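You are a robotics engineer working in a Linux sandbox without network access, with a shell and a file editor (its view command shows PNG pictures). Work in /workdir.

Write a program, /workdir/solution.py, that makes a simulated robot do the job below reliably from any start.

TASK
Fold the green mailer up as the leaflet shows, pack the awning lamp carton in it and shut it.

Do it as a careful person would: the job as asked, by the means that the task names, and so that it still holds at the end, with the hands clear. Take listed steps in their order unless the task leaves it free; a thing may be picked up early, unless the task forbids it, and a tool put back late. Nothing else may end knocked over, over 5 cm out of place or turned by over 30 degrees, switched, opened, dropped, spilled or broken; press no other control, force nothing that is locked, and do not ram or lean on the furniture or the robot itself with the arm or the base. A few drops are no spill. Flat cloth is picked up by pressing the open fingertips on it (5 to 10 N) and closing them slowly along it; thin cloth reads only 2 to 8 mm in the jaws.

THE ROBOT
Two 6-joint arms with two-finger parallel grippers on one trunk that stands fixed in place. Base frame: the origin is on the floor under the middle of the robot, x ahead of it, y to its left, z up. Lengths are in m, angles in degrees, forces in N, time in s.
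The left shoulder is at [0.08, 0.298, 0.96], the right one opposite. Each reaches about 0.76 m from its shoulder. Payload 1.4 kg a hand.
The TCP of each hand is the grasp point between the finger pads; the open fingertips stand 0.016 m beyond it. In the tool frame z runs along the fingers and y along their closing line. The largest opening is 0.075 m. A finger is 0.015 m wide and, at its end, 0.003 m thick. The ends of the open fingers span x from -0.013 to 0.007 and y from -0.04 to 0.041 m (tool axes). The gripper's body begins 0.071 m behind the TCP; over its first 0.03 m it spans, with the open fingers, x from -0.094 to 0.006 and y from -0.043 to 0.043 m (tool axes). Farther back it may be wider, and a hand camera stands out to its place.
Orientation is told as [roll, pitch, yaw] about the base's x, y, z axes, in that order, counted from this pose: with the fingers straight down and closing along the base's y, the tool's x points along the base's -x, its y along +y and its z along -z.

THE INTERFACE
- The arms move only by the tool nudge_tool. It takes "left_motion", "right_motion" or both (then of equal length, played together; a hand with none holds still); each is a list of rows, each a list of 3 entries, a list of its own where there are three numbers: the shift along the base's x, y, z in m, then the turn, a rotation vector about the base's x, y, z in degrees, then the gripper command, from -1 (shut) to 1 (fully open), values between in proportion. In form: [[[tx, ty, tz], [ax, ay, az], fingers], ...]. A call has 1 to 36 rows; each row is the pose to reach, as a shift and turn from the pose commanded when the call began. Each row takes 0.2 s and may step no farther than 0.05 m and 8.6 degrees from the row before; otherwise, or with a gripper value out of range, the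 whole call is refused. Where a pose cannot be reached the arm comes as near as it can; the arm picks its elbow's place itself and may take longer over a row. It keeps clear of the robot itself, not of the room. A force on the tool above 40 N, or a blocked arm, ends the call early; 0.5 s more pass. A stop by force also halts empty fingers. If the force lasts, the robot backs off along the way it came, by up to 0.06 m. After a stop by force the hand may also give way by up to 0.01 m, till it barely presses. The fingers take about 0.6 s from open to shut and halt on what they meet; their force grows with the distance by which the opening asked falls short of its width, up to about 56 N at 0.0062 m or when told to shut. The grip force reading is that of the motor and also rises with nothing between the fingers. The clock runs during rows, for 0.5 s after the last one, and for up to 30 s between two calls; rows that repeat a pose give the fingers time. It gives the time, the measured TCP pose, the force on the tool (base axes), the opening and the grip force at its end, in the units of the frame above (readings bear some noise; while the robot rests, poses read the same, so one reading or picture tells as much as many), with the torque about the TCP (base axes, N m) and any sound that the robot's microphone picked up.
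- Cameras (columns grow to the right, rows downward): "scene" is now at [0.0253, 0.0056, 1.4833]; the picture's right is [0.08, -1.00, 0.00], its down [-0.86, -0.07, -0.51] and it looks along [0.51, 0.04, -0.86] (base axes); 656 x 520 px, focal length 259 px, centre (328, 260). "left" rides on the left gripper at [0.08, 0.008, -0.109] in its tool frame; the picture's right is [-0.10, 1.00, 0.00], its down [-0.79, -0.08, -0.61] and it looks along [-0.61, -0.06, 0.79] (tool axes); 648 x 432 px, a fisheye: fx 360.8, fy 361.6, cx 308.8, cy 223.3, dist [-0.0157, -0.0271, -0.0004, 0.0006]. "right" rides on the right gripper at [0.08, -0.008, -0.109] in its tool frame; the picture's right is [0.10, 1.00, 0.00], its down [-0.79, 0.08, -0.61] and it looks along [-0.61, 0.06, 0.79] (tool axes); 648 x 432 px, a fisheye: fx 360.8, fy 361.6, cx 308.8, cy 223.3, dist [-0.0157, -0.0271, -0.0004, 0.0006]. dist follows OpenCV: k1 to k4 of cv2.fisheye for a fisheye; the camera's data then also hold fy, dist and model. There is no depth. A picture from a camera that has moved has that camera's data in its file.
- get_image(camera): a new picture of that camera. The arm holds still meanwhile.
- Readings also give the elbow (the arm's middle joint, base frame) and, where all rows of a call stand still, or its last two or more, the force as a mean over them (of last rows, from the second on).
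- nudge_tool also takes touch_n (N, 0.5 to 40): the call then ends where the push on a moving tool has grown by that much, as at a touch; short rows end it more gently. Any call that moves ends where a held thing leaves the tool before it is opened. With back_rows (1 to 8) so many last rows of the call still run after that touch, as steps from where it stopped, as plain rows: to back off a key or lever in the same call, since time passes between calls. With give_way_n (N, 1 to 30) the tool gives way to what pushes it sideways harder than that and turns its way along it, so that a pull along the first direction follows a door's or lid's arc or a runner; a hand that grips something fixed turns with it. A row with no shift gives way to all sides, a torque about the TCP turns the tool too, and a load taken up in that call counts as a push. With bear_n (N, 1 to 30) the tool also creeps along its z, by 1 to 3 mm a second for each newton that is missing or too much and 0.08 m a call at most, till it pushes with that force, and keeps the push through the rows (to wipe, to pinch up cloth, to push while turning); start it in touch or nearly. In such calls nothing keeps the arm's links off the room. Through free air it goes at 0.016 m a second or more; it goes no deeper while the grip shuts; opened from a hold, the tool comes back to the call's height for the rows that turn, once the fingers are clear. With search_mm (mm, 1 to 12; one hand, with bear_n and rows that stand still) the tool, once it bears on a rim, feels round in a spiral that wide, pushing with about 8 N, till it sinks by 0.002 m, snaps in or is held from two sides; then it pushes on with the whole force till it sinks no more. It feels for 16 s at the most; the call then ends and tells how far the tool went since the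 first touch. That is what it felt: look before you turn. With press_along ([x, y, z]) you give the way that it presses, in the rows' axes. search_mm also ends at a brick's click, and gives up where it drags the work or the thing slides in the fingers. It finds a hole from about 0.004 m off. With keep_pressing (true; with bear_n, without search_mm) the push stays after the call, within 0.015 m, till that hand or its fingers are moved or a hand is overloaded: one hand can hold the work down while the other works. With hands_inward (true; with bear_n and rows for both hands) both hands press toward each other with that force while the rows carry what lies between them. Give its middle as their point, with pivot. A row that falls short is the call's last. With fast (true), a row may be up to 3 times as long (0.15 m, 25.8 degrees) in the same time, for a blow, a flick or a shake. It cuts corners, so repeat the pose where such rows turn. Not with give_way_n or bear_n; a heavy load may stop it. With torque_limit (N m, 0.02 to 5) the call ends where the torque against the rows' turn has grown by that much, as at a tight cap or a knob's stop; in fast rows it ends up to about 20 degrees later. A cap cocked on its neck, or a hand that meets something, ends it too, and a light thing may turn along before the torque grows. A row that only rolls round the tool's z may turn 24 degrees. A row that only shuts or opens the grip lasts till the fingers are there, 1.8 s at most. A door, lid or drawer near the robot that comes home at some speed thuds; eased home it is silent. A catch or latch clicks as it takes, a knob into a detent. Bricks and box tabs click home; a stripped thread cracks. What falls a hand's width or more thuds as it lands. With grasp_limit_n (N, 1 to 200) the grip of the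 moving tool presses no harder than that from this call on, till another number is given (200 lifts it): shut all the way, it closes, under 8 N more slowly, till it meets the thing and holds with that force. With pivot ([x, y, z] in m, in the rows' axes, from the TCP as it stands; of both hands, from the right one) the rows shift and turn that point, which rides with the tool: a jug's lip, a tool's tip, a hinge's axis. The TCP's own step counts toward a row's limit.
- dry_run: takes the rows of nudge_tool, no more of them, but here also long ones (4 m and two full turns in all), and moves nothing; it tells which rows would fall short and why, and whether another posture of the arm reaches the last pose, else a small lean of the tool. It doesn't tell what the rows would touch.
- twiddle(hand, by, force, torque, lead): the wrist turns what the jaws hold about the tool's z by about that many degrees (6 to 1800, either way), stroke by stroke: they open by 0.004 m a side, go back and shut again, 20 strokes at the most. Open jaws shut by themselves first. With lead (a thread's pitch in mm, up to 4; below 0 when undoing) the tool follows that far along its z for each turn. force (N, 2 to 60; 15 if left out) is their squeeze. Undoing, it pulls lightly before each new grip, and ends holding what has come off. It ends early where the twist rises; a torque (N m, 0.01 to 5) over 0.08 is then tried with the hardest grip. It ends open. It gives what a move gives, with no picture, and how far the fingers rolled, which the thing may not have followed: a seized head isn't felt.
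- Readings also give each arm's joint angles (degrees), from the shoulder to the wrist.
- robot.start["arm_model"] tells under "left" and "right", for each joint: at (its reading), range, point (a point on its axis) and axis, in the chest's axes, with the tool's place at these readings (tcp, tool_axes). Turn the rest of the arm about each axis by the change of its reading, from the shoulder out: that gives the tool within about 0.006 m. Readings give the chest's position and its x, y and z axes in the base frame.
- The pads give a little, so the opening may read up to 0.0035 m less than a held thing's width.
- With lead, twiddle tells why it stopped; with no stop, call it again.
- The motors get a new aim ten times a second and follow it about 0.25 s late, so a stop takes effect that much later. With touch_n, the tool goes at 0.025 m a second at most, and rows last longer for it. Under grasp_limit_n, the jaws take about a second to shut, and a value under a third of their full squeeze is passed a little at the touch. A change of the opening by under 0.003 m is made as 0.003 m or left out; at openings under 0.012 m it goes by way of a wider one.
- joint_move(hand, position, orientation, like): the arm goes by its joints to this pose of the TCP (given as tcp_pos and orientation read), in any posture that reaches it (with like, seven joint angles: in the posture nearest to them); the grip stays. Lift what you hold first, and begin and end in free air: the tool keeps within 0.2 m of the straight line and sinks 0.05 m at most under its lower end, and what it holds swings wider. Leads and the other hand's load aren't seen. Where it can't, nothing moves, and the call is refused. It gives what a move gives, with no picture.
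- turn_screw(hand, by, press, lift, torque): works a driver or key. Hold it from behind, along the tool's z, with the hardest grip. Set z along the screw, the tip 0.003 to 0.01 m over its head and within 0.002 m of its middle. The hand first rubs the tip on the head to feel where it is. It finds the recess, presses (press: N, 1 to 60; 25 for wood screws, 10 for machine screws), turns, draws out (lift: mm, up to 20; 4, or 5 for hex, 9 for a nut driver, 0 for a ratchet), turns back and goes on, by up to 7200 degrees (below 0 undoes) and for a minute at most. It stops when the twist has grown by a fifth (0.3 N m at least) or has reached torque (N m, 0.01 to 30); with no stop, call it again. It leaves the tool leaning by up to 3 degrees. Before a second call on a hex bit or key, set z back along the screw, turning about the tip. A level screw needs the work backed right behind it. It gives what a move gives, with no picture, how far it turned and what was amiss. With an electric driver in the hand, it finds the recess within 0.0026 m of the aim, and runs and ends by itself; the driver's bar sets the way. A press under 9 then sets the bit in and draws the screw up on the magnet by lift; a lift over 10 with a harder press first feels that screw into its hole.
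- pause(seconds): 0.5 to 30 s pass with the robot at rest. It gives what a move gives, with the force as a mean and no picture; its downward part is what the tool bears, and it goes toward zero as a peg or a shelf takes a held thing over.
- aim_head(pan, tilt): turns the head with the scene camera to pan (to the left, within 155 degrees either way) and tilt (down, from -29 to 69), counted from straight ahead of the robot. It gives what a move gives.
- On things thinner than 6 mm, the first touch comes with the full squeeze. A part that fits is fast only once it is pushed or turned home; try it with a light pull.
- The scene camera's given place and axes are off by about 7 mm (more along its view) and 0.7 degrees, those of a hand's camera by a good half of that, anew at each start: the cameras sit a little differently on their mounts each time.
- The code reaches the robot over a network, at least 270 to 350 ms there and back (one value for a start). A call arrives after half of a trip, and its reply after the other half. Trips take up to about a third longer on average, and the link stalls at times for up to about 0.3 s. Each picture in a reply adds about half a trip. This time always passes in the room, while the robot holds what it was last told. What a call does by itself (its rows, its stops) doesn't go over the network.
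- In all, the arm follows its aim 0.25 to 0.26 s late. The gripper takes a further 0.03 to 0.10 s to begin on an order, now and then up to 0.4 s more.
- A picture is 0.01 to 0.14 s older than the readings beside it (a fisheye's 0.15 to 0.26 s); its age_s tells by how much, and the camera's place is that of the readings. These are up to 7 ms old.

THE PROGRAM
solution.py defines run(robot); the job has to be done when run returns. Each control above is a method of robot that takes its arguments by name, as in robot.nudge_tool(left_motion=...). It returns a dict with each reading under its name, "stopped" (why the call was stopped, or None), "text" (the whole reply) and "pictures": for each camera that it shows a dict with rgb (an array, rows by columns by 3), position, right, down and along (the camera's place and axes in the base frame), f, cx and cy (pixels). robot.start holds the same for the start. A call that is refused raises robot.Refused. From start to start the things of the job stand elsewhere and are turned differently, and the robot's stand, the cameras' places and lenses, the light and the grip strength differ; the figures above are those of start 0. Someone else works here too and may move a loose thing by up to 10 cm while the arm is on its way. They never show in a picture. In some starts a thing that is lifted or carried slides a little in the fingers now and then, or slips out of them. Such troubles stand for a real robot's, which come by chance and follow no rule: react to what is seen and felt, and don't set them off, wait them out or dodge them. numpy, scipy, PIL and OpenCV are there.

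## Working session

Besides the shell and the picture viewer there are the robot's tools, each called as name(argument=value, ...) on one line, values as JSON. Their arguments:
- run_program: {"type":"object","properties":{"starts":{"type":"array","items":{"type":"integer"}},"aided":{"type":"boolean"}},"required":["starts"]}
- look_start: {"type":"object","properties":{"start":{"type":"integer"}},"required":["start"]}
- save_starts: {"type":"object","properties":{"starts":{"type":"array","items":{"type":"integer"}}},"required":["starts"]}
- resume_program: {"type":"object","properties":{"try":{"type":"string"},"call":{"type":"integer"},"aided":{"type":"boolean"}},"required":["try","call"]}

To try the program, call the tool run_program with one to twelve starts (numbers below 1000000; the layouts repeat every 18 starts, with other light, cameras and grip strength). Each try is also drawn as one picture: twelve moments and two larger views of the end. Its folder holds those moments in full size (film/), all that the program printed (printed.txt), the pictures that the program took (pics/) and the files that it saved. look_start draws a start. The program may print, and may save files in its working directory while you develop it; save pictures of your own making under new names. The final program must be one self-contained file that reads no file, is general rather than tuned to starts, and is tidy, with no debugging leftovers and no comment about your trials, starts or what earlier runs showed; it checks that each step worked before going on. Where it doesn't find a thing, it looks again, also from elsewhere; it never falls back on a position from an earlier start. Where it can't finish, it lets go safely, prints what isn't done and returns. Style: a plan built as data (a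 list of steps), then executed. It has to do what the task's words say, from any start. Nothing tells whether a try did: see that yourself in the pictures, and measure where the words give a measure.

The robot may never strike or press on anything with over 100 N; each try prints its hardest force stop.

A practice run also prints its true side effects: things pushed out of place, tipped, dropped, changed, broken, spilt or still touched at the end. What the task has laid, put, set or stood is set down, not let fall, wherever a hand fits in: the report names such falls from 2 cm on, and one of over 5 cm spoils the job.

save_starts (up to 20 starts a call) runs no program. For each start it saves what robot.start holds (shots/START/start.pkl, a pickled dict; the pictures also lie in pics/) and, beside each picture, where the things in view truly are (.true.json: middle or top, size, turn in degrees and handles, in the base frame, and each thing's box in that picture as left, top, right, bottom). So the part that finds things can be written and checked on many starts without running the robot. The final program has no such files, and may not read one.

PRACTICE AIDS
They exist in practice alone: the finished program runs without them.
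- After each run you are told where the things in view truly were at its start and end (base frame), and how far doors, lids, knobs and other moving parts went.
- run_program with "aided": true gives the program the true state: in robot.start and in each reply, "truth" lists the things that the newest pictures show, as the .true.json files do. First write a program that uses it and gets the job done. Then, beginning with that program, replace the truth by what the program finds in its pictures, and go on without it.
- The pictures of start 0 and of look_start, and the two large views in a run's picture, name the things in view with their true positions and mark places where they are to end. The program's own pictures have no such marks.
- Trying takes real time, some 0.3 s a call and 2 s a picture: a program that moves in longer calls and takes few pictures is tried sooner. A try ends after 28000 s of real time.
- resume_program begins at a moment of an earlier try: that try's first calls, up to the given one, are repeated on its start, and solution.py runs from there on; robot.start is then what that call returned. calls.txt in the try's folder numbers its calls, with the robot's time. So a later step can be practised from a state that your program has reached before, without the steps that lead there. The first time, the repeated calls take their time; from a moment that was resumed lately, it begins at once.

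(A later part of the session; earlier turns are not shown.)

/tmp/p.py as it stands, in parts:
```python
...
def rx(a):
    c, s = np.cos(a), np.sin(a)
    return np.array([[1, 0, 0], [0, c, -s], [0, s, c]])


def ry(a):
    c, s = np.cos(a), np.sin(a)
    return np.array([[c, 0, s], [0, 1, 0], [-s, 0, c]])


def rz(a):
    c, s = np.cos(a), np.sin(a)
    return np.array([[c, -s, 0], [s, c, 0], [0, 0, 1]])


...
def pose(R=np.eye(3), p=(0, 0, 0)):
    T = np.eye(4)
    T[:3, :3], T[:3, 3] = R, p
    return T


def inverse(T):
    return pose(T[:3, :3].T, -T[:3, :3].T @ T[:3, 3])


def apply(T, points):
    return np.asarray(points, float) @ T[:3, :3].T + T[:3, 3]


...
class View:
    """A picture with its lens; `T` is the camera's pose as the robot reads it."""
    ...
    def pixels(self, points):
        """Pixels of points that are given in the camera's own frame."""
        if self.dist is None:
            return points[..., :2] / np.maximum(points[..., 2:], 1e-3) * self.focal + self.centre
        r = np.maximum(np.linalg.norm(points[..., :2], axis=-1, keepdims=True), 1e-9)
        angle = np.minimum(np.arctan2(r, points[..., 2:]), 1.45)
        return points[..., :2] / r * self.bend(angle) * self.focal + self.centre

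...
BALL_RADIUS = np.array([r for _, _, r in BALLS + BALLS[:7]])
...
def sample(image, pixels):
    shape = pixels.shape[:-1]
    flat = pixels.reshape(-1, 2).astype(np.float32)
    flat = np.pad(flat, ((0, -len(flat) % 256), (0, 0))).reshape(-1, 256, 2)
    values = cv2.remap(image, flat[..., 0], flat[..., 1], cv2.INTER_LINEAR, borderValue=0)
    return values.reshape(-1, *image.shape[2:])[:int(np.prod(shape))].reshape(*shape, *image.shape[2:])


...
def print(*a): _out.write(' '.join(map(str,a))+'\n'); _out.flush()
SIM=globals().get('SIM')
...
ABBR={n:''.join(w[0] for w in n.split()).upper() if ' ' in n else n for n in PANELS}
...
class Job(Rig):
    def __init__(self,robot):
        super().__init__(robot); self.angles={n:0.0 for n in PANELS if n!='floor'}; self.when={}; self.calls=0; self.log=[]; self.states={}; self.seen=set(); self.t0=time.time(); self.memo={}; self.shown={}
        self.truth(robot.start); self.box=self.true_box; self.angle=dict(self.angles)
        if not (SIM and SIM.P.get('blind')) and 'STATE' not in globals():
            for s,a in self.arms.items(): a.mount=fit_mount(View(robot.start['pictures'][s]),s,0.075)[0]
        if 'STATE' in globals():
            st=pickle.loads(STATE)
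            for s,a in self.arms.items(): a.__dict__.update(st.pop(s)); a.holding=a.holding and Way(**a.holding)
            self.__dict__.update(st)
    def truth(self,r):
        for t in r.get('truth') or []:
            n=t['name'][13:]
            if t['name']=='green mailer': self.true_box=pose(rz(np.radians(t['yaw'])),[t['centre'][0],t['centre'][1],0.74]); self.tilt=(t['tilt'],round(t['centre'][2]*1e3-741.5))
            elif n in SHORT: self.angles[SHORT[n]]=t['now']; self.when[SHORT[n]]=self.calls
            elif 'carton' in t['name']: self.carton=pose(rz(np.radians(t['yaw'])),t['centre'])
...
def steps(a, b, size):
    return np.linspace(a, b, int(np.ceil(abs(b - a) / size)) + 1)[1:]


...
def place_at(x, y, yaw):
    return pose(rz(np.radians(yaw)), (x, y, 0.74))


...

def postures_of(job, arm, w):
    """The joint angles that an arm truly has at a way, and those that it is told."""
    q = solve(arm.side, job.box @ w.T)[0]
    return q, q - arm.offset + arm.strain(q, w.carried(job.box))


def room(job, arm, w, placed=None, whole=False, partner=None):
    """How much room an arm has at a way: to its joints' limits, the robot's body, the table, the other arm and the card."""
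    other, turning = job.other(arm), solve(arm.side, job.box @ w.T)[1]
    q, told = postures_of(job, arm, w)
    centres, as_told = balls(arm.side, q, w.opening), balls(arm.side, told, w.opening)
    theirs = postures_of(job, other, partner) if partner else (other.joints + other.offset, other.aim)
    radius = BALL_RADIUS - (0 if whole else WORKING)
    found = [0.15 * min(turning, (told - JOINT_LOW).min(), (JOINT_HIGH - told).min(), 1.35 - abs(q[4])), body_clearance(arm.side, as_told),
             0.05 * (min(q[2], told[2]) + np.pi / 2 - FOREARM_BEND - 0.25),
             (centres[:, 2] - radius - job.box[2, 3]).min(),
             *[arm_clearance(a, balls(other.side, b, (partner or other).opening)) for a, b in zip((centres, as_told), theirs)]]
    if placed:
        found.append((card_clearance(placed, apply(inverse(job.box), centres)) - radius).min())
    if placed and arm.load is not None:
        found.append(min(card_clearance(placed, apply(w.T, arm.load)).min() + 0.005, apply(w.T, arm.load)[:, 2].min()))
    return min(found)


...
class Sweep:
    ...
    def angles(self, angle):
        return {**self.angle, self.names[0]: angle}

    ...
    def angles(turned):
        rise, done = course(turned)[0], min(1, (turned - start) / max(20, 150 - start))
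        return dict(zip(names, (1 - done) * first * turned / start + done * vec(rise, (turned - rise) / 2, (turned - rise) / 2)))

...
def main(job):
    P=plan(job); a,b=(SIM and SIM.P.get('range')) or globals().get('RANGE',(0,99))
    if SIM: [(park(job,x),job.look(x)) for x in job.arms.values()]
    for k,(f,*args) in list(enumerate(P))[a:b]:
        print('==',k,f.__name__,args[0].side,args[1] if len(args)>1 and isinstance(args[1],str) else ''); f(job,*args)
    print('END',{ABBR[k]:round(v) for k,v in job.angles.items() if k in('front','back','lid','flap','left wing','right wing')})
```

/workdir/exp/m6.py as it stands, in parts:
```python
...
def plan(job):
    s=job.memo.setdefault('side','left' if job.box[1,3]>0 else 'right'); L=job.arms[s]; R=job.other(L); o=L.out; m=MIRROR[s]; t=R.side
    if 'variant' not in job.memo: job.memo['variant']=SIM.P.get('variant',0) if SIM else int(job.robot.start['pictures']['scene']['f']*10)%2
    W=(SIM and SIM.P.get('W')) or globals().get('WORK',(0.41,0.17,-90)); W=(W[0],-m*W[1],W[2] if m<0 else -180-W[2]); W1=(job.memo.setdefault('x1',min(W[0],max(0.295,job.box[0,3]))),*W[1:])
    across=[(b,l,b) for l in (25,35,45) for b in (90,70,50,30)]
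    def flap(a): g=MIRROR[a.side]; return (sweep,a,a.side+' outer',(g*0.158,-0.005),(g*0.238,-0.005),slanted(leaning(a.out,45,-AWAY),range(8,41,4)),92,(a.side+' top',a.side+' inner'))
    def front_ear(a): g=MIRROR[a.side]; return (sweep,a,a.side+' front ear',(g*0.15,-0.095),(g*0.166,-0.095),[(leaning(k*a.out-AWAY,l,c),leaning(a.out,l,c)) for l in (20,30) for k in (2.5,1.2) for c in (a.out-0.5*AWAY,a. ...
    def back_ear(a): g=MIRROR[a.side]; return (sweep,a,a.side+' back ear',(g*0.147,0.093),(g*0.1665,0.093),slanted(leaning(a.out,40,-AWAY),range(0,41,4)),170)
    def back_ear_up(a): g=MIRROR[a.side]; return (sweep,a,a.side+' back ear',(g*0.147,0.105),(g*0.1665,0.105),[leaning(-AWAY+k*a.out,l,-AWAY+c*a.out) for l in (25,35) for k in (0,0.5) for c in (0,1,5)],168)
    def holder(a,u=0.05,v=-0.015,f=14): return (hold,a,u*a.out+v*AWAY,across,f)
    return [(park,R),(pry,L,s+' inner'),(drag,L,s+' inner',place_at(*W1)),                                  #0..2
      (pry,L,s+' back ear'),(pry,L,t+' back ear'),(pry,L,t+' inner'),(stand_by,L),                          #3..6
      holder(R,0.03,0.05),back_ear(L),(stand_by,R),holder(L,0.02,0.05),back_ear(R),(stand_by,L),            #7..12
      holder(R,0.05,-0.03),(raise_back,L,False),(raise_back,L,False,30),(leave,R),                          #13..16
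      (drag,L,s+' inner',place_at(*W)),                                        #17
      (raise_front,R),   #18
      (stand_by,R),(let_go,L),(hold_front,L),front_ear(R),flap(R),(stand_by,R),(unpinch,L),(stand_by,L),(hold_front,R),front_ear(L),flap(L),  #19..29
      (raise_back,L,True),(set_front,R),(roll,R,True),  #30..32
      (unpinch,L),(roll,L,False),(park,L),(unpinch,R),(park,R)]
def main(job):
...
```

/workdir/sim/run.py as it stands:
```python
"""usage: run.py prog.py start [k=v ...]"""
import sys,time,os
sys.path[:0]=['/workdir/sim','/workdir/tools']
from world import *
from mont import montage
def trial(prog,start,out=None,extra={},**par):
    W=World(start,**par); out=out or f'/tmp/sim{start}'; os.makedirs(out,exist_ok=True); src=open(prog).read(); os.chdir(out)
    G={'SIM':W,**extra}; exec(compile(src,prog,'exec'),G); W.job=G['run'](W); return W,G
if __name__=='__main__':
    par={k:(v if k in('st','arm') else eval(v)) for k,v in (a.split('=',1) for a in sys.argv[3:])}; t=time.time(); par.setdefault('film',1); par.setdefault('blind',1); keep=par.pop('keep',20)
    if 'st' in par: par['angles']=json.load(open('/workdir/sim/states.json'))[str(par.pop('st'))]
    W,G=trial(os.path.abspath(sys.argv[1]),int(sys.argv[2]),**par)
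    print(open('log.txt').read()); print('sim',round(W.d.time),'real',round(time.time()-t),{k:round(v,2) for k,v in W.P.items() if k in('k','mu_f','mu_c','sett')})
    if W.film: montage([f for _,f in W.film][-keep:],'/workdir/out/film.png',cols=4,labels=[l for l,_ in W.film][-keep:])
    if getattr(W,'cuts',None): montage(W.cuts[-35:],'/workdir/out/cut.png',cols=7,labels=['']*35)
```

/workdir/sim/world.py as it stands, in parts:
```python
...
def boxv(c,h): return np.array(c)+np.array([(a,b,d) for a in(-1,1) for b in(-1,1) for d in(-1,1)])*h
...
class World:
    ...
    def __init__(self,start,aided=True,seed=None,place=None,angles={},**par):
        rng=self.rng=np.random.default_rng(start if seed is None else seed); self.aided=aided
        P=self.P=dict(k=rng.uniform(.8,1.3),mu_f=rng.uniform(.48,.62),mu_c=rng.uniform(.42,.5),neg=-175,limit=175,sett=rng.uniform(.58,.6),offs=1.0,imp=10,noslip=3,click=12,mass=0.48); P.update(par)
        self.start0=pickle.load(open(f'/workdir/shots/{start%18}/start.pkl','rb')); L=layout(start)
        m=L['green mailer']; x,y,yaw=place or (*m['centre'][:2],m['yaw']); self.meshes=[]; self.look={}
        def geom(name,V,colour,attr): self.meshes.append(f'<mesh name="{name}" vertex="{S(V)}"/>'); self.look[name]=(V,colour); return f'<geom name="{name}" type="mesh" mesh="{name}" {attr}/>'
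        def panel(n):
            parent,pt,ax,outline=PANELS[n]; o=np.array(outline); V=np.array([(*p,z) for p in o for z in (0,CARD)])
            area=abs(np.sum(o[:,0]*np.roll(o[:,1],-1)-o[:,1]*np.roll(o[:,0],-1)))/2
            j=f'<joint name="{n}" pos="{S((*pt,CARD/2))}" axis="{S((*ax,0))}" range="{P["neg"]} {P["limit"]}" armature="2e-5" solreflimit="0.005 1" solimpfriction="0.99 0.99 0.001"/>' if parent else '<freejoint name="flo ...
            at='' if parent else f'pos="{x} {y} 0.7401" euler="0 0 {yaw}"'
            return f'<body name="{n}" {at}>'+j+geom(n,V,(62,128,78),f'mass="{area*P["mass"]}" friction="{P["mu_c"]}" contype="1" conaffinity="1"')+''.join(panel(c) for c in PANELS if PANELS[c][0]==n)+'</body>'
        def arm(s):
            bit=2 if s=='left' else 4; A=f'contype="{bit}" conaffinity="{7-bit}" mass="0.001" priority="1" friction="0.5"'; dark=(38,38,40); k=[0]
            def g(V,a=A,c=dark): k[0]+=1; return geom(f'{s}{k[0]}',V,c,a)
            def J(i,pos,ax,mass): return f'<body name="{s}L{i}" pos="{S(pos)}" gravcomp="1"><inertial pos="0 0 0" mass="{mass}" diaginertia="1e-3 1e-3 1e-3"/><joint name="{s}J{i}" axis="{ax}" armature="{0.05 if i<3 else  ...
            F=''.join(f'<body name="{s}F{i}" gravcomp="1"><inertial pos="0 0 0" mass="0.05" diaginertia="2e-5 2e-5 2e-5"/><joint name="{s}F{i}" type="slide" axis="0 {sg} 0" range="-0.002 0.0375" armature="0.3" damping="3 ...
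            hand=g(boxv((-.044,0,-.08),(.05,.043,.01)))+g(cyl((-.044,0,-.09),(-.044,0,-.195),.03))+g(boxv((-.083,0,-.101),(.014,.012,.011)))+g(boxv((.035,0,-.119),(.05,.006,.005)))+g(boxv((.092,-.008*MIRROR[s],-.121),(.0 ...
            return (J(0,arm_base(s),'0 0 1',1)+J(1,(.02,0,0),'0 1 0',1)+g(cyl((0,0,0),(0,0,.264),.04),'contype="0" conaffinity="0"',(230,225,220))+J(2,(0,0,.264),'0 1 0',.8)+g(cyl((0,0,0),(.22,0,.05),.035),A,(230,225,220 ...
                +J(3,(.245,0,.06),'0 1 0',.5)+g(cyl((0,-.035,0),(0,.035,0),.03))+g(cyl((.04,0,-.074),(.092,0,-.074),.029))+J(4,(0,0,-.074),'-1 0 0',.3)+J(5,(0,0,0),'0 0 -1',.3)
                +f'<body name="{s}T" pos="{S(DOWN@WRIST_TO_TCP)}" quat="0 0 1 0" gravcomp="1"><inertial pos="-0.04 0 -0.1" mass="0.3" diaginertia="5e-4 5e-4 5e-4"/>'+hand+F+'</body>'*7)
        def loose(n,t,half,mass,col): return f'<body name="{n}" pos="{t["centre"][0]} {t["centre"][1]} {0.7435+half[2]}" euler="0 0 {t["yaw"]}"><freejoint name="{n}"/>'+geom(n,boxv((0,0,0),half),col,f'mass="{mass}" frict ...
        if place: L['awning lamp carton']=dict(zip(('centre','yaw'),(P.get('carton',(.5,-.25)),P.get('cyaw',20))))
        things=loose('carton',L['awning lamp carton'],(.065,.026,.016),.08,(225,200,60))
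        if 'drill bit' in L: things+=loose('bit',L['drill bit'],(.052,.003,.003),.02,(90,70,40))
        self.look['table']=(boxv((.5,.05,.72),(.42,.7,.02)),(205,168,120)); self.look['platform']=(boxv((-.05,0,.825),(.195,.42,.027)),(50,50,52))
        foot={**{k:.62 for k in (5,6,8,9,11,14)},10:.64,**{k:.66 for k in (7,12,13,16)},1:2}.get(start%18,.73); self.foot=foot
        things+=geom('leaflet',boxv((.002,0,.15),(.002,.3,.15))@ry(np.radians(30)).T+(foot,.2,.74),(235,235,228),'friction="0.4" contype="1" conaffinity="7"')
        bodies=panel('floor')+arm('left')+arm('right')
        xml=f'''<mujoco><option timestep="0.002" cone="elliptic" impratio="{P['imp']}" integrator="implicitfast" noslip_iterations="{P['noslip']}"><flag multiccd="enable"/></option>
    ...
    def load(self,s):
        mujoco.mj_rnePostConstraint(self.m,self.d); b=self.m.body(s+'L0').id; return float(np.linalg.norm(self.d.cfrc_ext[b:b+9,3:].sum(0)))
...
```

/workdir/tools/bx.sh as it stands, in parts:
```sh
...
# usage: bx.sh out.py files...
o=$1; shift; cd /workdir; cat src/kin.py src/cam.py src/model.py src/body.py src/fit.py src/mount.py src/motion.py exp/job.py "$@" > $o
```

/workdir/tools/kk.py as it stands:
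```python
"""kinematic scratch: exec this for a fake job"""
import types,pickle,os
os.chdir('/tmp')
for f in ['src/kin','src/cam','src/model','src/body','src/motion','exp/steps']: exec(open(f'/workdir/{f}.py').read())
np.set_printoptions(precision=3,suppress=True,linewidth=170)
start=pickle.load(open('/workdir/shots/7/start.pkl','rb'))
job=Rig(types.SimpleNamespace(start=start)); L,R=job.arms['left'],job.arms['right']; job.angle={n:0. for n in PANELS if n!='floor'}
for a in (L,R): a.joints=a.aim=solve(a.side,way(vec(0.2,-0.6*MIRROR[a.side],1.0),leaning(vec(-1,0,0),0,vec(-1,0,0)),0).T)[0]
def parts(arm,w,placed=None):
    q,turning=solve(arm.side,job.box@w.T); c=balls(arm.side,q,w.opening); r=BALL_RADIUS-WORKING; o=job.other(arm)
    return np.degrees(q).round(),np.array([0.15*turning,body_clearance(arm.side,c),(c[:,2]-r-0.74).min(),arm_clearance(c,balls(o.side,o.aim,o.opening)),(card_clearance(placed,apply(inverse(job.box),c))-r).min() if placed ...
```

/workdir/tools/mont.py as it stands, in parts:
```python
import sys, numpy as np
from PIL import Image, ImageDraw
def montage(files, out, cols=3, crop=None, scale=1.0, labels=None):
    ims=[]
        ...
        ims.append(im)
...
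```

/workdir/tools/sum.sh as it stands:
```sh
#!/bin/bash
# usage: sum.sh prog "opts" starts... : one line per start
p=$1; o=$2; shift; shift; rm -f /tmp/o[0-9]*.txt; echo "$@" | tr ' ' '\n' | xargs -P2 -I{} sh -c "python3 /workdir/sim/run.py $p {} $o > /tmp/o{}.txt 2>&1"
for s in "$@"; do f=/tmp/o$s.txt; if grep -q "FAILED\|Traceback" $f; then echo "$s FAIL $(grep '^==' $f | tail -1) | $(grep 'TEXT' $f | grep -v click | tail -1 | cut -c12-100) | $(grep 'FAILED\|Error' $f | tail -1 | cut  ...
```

```bash
cd /workdir; cat src/cam.py src/fit.py src/mount.py
```

```text
class View:
    """A picture with its lens; `T` is the camera's pose as the robot reads it."""

    def __init__(self, picture):
        self.rgb = np.asarray(picture["rgb"])
        axes = np.column_stack([picture["right"], picture["down"], picture["along"]])
        self.T = pose(Rotation.from_matrix(axes).as_matrix(), picture["position"])
        self.focal = vec(picture["f"], picture.get("fy", picture["f"]))
        self.centre = vec(picture["cx"], picture["cy"])
        self.dist = np.asarray(picture["dist"]) if picture.get("model") == "fisheye" else None

    def bend(self, angle):
        a2 = angle * angle
        return angle * (1 + a2 * (self.dist[0] + a2 * (self.dist[1] + a2 * (self.dist[2] + a2 * self.dist[3]))))

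    def pixels(self, points):
        """Pixels of points that are given in the camera's own frame."""
        if self.dist is None:
            return points[..., :2] / np.maximum(points[..., 2:], 1e-3) * self.focal + self.centre
        r = np.maximum(np.linalg.norm(points[..., :2], axis=-1, keepdims=True), 1e-9)
        angle = np.minimum(np.arctan2(r, points[..., 2:]), 1.45)
        return points[..., :2] / r * self.bend(angle) * self.focal + self.centre

    def rays(self, pixels):
        """Directions, in the camera's own frame, in which pixels look."""
        xy = (np.asarray(pixels, float) - self.centre) / self.focal
        if self.dist is None:
            d = np.concatenate([xy, np.ones_like(xy[..., :1])], -1)
            return d / np.linalg.norm(d, axis=-1, keepdims=True)
        r = np.maximum(np.linalg.norm(xy, axis=-1, keepdims=True), 1e-9)
        grid = np.linspace(0, 1.45, 300)
        angle = np.interp(r, self.bend(grid), grid)
        return np.concatenate([xy / r * np.sin(angle), np.cos(angle)], -1)


def sample(image, pixels):
    shape = pixels.shape[:-1]
    flat = pixels.reshape(-1, 2).astype(np.float32)
    flat = np.pad(flat, ((0, -len(flat) % 256), (0, 0))).reshape(-1, 256, 2)
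    values = cv2.remap(image, flat[..., 0], flat[..., 1], cv2.INTER_LINEAR, borderValue=0)
    return values.reshape(-1, *image.shape[2:])[:int(np.prod(shape))].reshape(*shape, *image.shape[2:])


class Colours:
    """What each pixel of a picture shows: green card, the table's wood, or anything bright enough to be background."""

    def __init__(self, rgb):
        r, g, b = cv2.split(cv2.GaussianBlur(rgb.astype(np.float32), (0, 0), 0.7))
        over_red, over_blue = (g - r) / (g + r + 12), (g - b) / (g + b + 12)
        self.tint = g - r
        self.green = ((over_red > 0.09) & (over_blue > 0.05) & (over_blue > 0.3 * over_red) & (g > 22)).astype(np.float32)
        self.wood = ((over_red < -0.025) & (over_blue > 0.07) & (r > 70)).astype(np.float32)
        self.clear = np.maximum(self.wood, (over_red < 0.06) & (g > 100))


def silhouette(view, C, placed, names=PANELS):
    """Mask of the mailer as a camera sees it; C takes the mailer's frame to the camera's."""
    mask = np.zeros(view.rgb.shape[:2], np.uint8)
    for name in names:
        ring = apply(C @ placed[name], OUTLINES[name][2])
        if ring[:, 2].max() > 0:
            outline = np.round(np.clip(view.pixels(ring), -3000, 3000) * 8).astype(np.int32)
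            cv2.fillPoly(mask, [outline], 1, shift=3)
    return mask.astype(np.float32)


def rim_points(view, C, placed, skip=()):
    """Points of the panels' rims that lie on the silhouette: (panel, point in the flat blank, outward in the picture)."""
    mask, found = silhouette(view, C, placed), []
    for name, (points, outward, _) in OUTLINES.items():
        if name in skip:
            continue
        T = C @ placed[name]
        sight = inverse(T)[:3, 3] - points
        upper = (sight[:, 2] > 0) ^ (np.sum(sight * outward, 1) > 0)
        points = points + np.outer(np.where(upper, 0.5, -0.5), vec(0, 0, CARD))
        local = apply(T, points)
        at = view.pixels(local)
        along = view.pixels(apply(T, points + 0.001 * np.cross(outward, vec(0, 0, 1)))) - at
        normal = along[:, ::-1] * (1, -1) / (np.linalg.norm(along, axis=1, keepdims=True) + 1e-9)
        normal *= np.sign(np.sum(normal * (view.pixels(apply(T, points + 0.001 * outward)) - at), 1))[:, None]
        seen = (local[:, 2] > 0.25 * np.linalg.norm(local, axis=1)) & (np.linalg.norm(along, axis=1) > 0.1)
        seen &= np.all((at > 3) & (at < np.array(mask.shape[::-1]) - 4), 1)
        for distance in (2.5, 4.5, 7):
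            seen &= sample(mask, at + distance * normal) < 0.3
        if seen.any():
            found.append((name, points[seen], normal[seen]))
    return found


def find_edges(colours, at, normal, reach):
    """How far along each normal the card really ends against the background; NaN where that is not seen."""
    steps = np.arange(-reach - 4, reach + 4.5, 1.0)
    lines = at[:, None] + steps[:, None] * normal[:, None]
    green, clear, tint = (sample(m, lines) for m in (colours.green, colours.clear, colours.tint))
    fall = tint[:, 3:-5] - tint[:, 5:-3]
    valid = (green[:, 1:-7] > 0.5) & (clear[:, 7:-1] > 0.5) & (clear[:, 8:] > 0.5)
    padded = np.pad(fall, ((0, 0), (1, 1)), mode="edge")
    valid &= (fall >= padded[:, :-2]) & (fall >= padded[:, 2:]) & (fall > 6)
    score = np.where(valid, np.minimum(fall, 25) - np.abs(steps[4:-4]) * 12 / reach, -1e3)
    k, rows = score.argmax(1), np.arange(len(at))
    a, b, c = padded[rows, k], padded[rows, k + 1], padded[rows, k + 2]
    offset = steps[4:-4][k] + np.clip(0.5 * (a - c) / np.minimum(a - 2 * b + c, -1e-3), -0.5, 0.5)
    return np.where(valid.any(1), offset, np.nan)


class Fit:
    """Fits parameters, each of spread `sigma` about 0, so that the model's silhouette lies on the card's edges.
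    `scenes` lists (view, function of the parameters giving mailer-to-camera); `shape` gives the crease angles."""

    def __init__(self, scenes, shape, sigma, start=None, reaches=(24, 12, 6, 3), skip=()):
        sigma = np.asarray(sigma, float)
        x = np.zeros(len(sigma)) if start is None else np.array(start, float)
        for view, _ in scenes:
            view.colours = getattr(view, "colours", None) or Colours(view.rgb)
        self.count, self.rms, information = 0, np.inf, np.eye(len(x))
        for reach in reaches:
            placed = fold(shape(x))
            rims = [rim_points(view, camera(x), placed, skip) for view, camera in scenes]
            if not any(rims):
                break

            def project(y):
                moved = fold(shape(y))
                return [view.pixels(apply(camera(y), np.vstack([apply(moved[n], p) for n, p, _ in rim])))
                        for (view, camera), rim in zip(scenes, rims) if rim]

            at, normals = project(x), [np.vstack([r[2] for r in rim]) for rim in rims if rim]
            seen = [view for (view, _), rim in zip(scenes, rims) if rim]
            offset = np.concatenate([find_edges(v.colours, a, n, reach) for v, a, n in zip(seen, at, normals)])
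            at, normal, good = np.vstack(at), np.vstack(normals), np.isfinite(offset)
            J = np.column_stack([np.sum((np.vstack(project(x + 1e-3 * d)) - at) * normal, 1) / 1e-3
                                 for d in np.diag(sigma)])[good]
            offset, step = offset[good], np.zeros(len(x))
            for width in np.geomspace(reach, max(0.6, reach / 8), 6):
                weight = 1 / (1 + ((offset - J @ step) / width) ** 2) ** 2 / (4 * max(1.0, reach / 6) ** 2)
                information = J.T @ (J * weight[:, None]) + np.eye(len(x))
                step = np.linalg.solve(information, J.T @ (weight * offset) - x / sigma)
            x = x + step * sigma
            miss = np.abs(offset - J @ step)
            self.count, self.rms = int((miss < 1.5).sum()), np.sqrt(np.mean(np.minimum(miss, 1.5) ** 2)) if len(miss) else np.inf
        self.x, self.covariance = x, np.linalg.inv(information) * np.outer(sigma, sigma)


def nudged(x, pivot=(0, 0, 0)):
    """A small motion: x[:3] shifts, x[3:6] turns about the pivot."""
    R = turn(x[3:6])
    return pose(R, np.asarray(pivot) - R @ pivot + x[:3])


def best_overlap(view, cameras, placed):
    """Which of several mailer-to-camera poses puts the card on green and its surroundings on wood."""
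    view.colours = getattr(view, "colours", None) or Colours(view.rgb)
    rim = rim_points(view, cameras[0], placed)
    if not rim:
        return 0
    points = np.vstack([apply(placed[n], p) for n, p, _ in rim])[::2]
    normal = np.vstack([r[2] for r in rim])[::2]
    sign = cv2.GaussianBlur(view.colours.green - view.colours.wood, (0, 0), 3)
    at = view.pixels(np.array([apply(C, points) for C in cameras]))
    return int(np.argmax((sample(sign, at - 7 * normal) - sample(sign, at + 7 * normal)).sum(1)))


# A finger's outline as its hand's camera sees it: (x, outward from the pad's face, z) in the tool frame.
FINGER_OUTLINE = np.array([(0.006, 0.025, -0.055), (0.006, 0.0073, -0.0111), (0.006, 0.0025, 0.0159),
                           (0.006, -0.0004, 0.0147), (-0.0076, 0.0002, 0.016), (-0.043, 0.0008, -0.031)])


def nominal_mount(side):
    s = MIRROR[side]
    axes = np.column_stack([(0.0975 * s, 0.995, 0), (-0.7865, 0.077 * s, -0.613), (-0.61, 0.0595 * s, 0.79)])
    return pose(Rotation.from_matrix(axes).as_matrix(), (0.08, -0.0078 * s, -0.1096))


def finger_rim(opening, outline=FINGER_OUTLINE, counts=(10, 12, 4, 5, 20)):
    """Points on both fingers' outlines, with a neighbour farther along each and the side on which the finger lies."""
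    starts = np.vstack([np.linspace(a, b, 2 * n + 1)[1::2] for a, b, n in zip(outline, outline[1:], counts)])
    ends = starts + 1e-4 * np.repeat([unit(d) for d in np.diff(outline, axis=0)], counts, axis=0)
    both = [np.vstack([(p + (0, opening / 2, 0)) * (1, s, 1) for s in (1, -1)]) for p in (starts, ends)]
    return both[0], both[1], np.repeat([1, -1], len(starts))


def fit_mount(view, side, opening):
    """The camera's true pose on its hand, from where it sees the open fingers; also how many edge points agree."""
    light = np.log(cv2.GaussianBlur(view.rgb.astype(np.float32).max(2), (0, 0), 0.8) + 25)
    points, onward, sense = finger_rim(opening)
    sigma = vec(0.004, 0.004, 0.004, 0.007, 0.007, 0.007)

    def project(x, p=points):
        return view.pixels(apply(inverse(nominal_mount(side) @ nudged(x)), p))

    along = project(np.zeros(6), onward) - project(np.zeros(6))
    normal = along[:, ::-1] * (1, -1) * -sense[:, None] / np.linalg.norm(along, axis=1, keepdims=True)
    across = np.arange(-0.012, 0.0121, 0.0015)
    trials = [vec(a, b, c, 0, 0, 0) for a in across for b in across for c in across[::2]]
    at = np.array([project(x) for x in trials])
    x = trials[np.argmax(np.minimum(sample(light, at + 4 * normal) - sample(light, at - 4 * normal), 0.4).sum(1))]
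    for reach in (8, 4, 3):
        at, steps = project(x), np.arange(-reach - 1, reach + 1.1, 0.25)
        profile = np.exp(sample(light, at[:, None] + steps[:, None] * normal[:, None]))
        rise = profile[:, 8:] - profile[:, :-8]
        offset, good = steps[4:-4][rise.argmax(1)], rise.max(1) > 10
        J = np.column_stack([np.sum((project(x + 1e-3 * d) - at) * normal, 1) / 1e-3 for d in np.diag(sigma)])
        step = np.zeros(6)
        for width in (reach, 2, 1, 1):
            weight = good / (1 + ((offset - J @ step) / width) ** 2) ** 2
            step = np.linalg.solve(J.T @ (J * weight[:, None]) + np.eye(6), J.T @ (weight * offset) - x / sigma)
        x = x + step * sigma
    return nominal_mount(side) @ nudged(x), int(np.sum(good & (np.abs(offset - J @ step) < 1)))
```

```bash
cd /workdir; cat > tools/top.py <<'E'
import pickle,sys
sys.path.insert(0,'/workdir/tools')
from mont import montage
for f in ['kin','cam','model','body','fit']: exec(open(f'/workdir/src/{f}.py').read())
def top(view,cell=0.003):
    x,y=np.mgrid[1.1:0.1:-cell,0.8:-0.8:-cell]
    return sample(view.rgb,view.pixels(apply(inverse(view.T),np.dstack([x,y,0*x+0.74]))))
if __name__=='__main__':
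    ks=[int(a) for a in sys.argv[1:]]
    montage([top(View(pickle.load(open(f'/workdir/shots/{k}/start.pkl','rb'))['pictures']['scene'])) for k in ks],'/workdir/out/a.png',cols=3,labels=[str(k) for k in ks])
E
python3 tools/top.py 25 1 2 3 6 8 13 15 17
```

```text
(no output)
```

View /workdir/out/a.png

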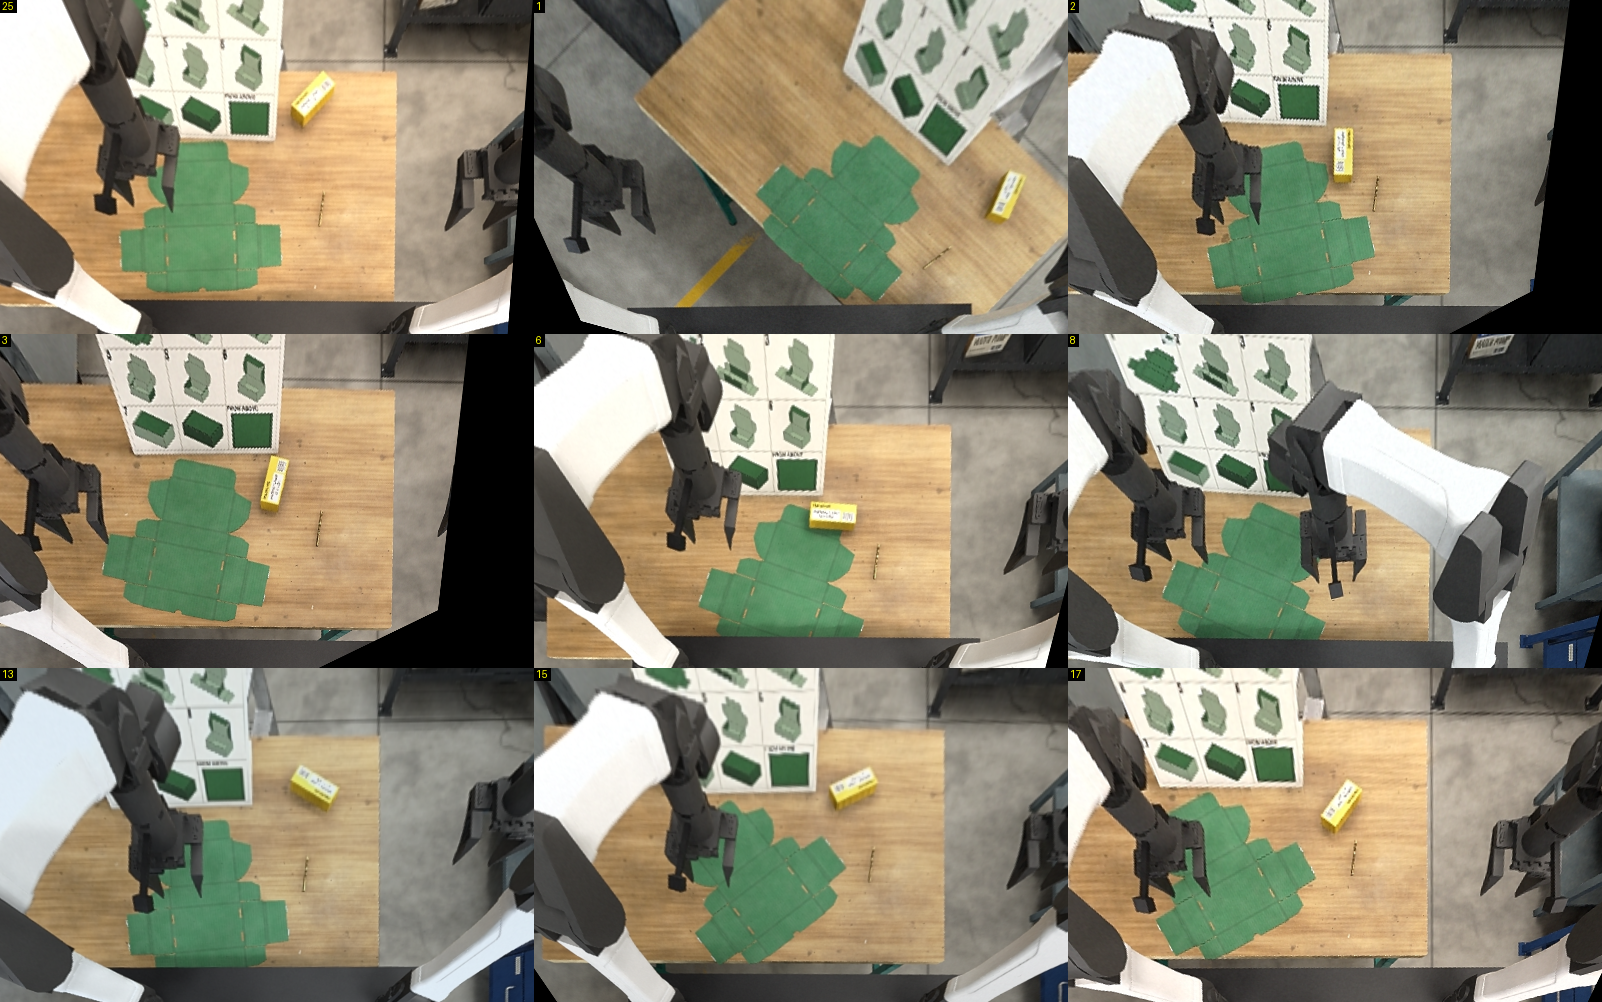

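```bash
cd /workdir; python3 - <<'E'
s=open('exp/steps.py').read()
s=s.replace("""             (centres[:, 2] - radius - job.box[2, 3]).min(),
""","""             (centres[:, 2] - radius - job.box[2, 3]).min(), (leaflet_clearance(job.leaflet, centres) - BALL_RADIUS).min(),
""")
s=s.replace('''def postures_of(''','''def leaflet_clearance(foot, points):
    """How far points lie from the leaflet's board, which leans back from a foot line on the table."""
    local = apply(inverse(foot @ pose(rx(np.radians(60)))), points)
    outside = np.abs(local - (0, 0.15, -0.02)) - (0.21, 0.15, 0.02)
    return np.linalg.norm(np.maximum(outside, 0), axis=1) + np.minimum(outside.max(1), 0)


def postures_of(''')
open('exp/steps.py','w').write(s)
s=open('exp/job.py').read()
s=s.replace("self.truth(robot.start); self.box","self.leaflet=place_at(*(SIM.leaflet if SIM else (0.677,0.185,-90))); self.truth(robot.start); self.box")
open('exp/job.py','w').write(s)
s=open('tools/kk.py').read()
s+="\njob.leaflet=place_at(2,0,-90)\n"
open('tools/kk.py','w').write(s)
s=open('sim/world.py').read()
s=s.replace("""boxv((.002,0,.15),(.002,.3,.15))@ry(np.radians(30)).T+(foot,.2,.74)""","""boxv((0,.002,.15),(.21,.002,.15))@(rz(np.radians(self.leaflet[2]))@rx(np.radians(-30))).T+(*self.leaflet[:2],.74)""")
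s=s.replace("self.foot=foot","self.foot=foot; self.leaflet=json.load(open('/workdir/sim/leaflets.json')).get(str(start%18),(foot,.2,-90))")
open('sim/world.py','w').write(s)
open('sim/leaflets.json','w').write('{"7":[0.677,0.185,-90]}')
s=open('exp/m6.py').read()
s=s.replace("""(unpinch,L),(roll,L,False),(park,L),(unpinch,R),(park,R)]""","""(unpinch,L),(roll,L,False),(stand_by,L),  #33..35
      (move_box,R,place(.39,.17,-66)),(hold_box,R,{'lid':2,s+' wing':120}),(fold_wing,L),(stand_by,R),  #36..39
      (move_box,L,place(.39,.165,-105)),(hold_box,L,{'lid':-25,'flap':60,t+' wing':120}),(fold_flap,R),(fold_wing,R),(stand_by,R),(stand_by,L),  #40..45
      (pack,R),(stand_by,R),(close_lid,L),(park,L),(park,R)] #46..50""")
s=s.replace("    across=","    def place(x,y,yaw): return place_at(x,-m*y,yaw if m<0 else -180-yaw)\n    across=")
s+="    print('END',{ABBR[k]:round(v) for k,v in job.angles.items() if k in('front','back','lid','flap','left wing','right wing')})\n"
open('exp/m6.py','w').write(s)
E
tools/bx.sh /tmp/p.py exp/steps.py exp/end.py exp/m6.py
c="7 [.774,-.127] cyaw=-43"; set -- $c; tools/mm.sh /tmp/p.py "film=0 err=0.001 st=c place=[.39,.165,-105] range=[46,48] carton=$2 $3" "carton\|packing\|aside\|FAIL\|Error\|TEXT" $1 $(($1+18))  | cut -c1-200
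tools/sum.sh /tmp/p.py "film=0 err=0.001 st=q place=[.41,.17,-90] range=[30,99]" 7 25 0 2
```

```text
-- 7 sim 70 real 15 {'k': 1.11, 'mu_f': 0.61, 'mu_c': 0.48, 'sett': 0.58}
   packing -0.166
   aside -0.062
   carton [ 747. -134.  756.] -33 (75, 70)
   packing -0.104
   aside -0.052
   carton [ 700. -157.  756.] -16 (54, 70)
   packing -0.005
   aside 0.012
   carton [387.  42.  16.]
   packing 0.006
   carton [  0. -12.  19.]
-- 25 sim 67 real 13 {'k': 0.88, 'mu_f': 0.48, 'mu_c': 0.44, 'sett': 0.59}
   packing -0.166
   aside -0.062
   carton [ 764. -131.  756.] -38 (75, 70)
   packing -0.122
   aside -0.05
   carton [ 724. -150.  756.] -20 (66, 70)
   packing -0.056
   aside 0.015
   carton [387.  44.  16.]
   packing 0.006
   carton [  1. -12.  19.]
7 FAIL == 31 set_front right  | right hand out of reach, approached as far as the arm can: rows 9 (right: out of reach [- | [12] FAILED stopped 25s @414,169,-89 l[-106,31,24]w2 r[692,81,286]w30 
25 FAIL == 31 set_front right  | right hand out of reach, approached as far as the arm can: rows 9 (right: out of reach [- | [12] FAILED stopped 25s @412,177,-91 l[-106,30,23]w2 r[694,115,283]w30 
0 FAIL == 31 set_front right  | right hand out of reach, approached as far as the arm can: rows 9 (right: out of reach [- | [12] FAILED stopped 23s @406,162,-91 l[-106,31,22]w2 r[680,102,278]w30 LFE=86 LO=45
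2 FAIL == 31 set_front right  | right hand out of reach, approached as far as the arm can: rows 8 (right: out of reach [- | [12] FAILED stopped 23s @403,175,-93 l[-104,31,22]w2 r[693,101,261]w30 
```

```bash
cd /workdir; time tools/sum.sh /tmp/p.py "film=0 err=0.001 st=f place=[.41,.17,-90] range=[18,99]" 7 25 0 2
```

```text
7 FAIL == 48 close_lid left  |  right hand out of reach, approached as far as the arm can: rows 15 (right: out of reach  | [161] FAILED stopped 426s @409,182,-101 l[33,-27,147]w46 r[53,106,100]w0 
25 FAIL == 42 fold_flap right  |  stopped in row 2 (right): 39 N, lag 0.016 flap|R4:62 flap|R1:53 floor|table:51 floor|L4: | [132] FAILED stopped 337s @394,169,-106 l[-8,-10,6]w0 r[65,100,245]w2 flap=12
0 ok clicks=2 END {'front': 84, 'back': 84, 'lid': 98, 'flap': 81, 'LW': 102, 'RW': 102} sim 481 r
2 ok clicks=2 END {'front': 84, 'back': 84, 'lid': 98, 'flap': 81, 'LW': 101, 'RW': 103} sim 483 r
real	3m42.823s
user	7m5.626s
sys	0m0.535s
```

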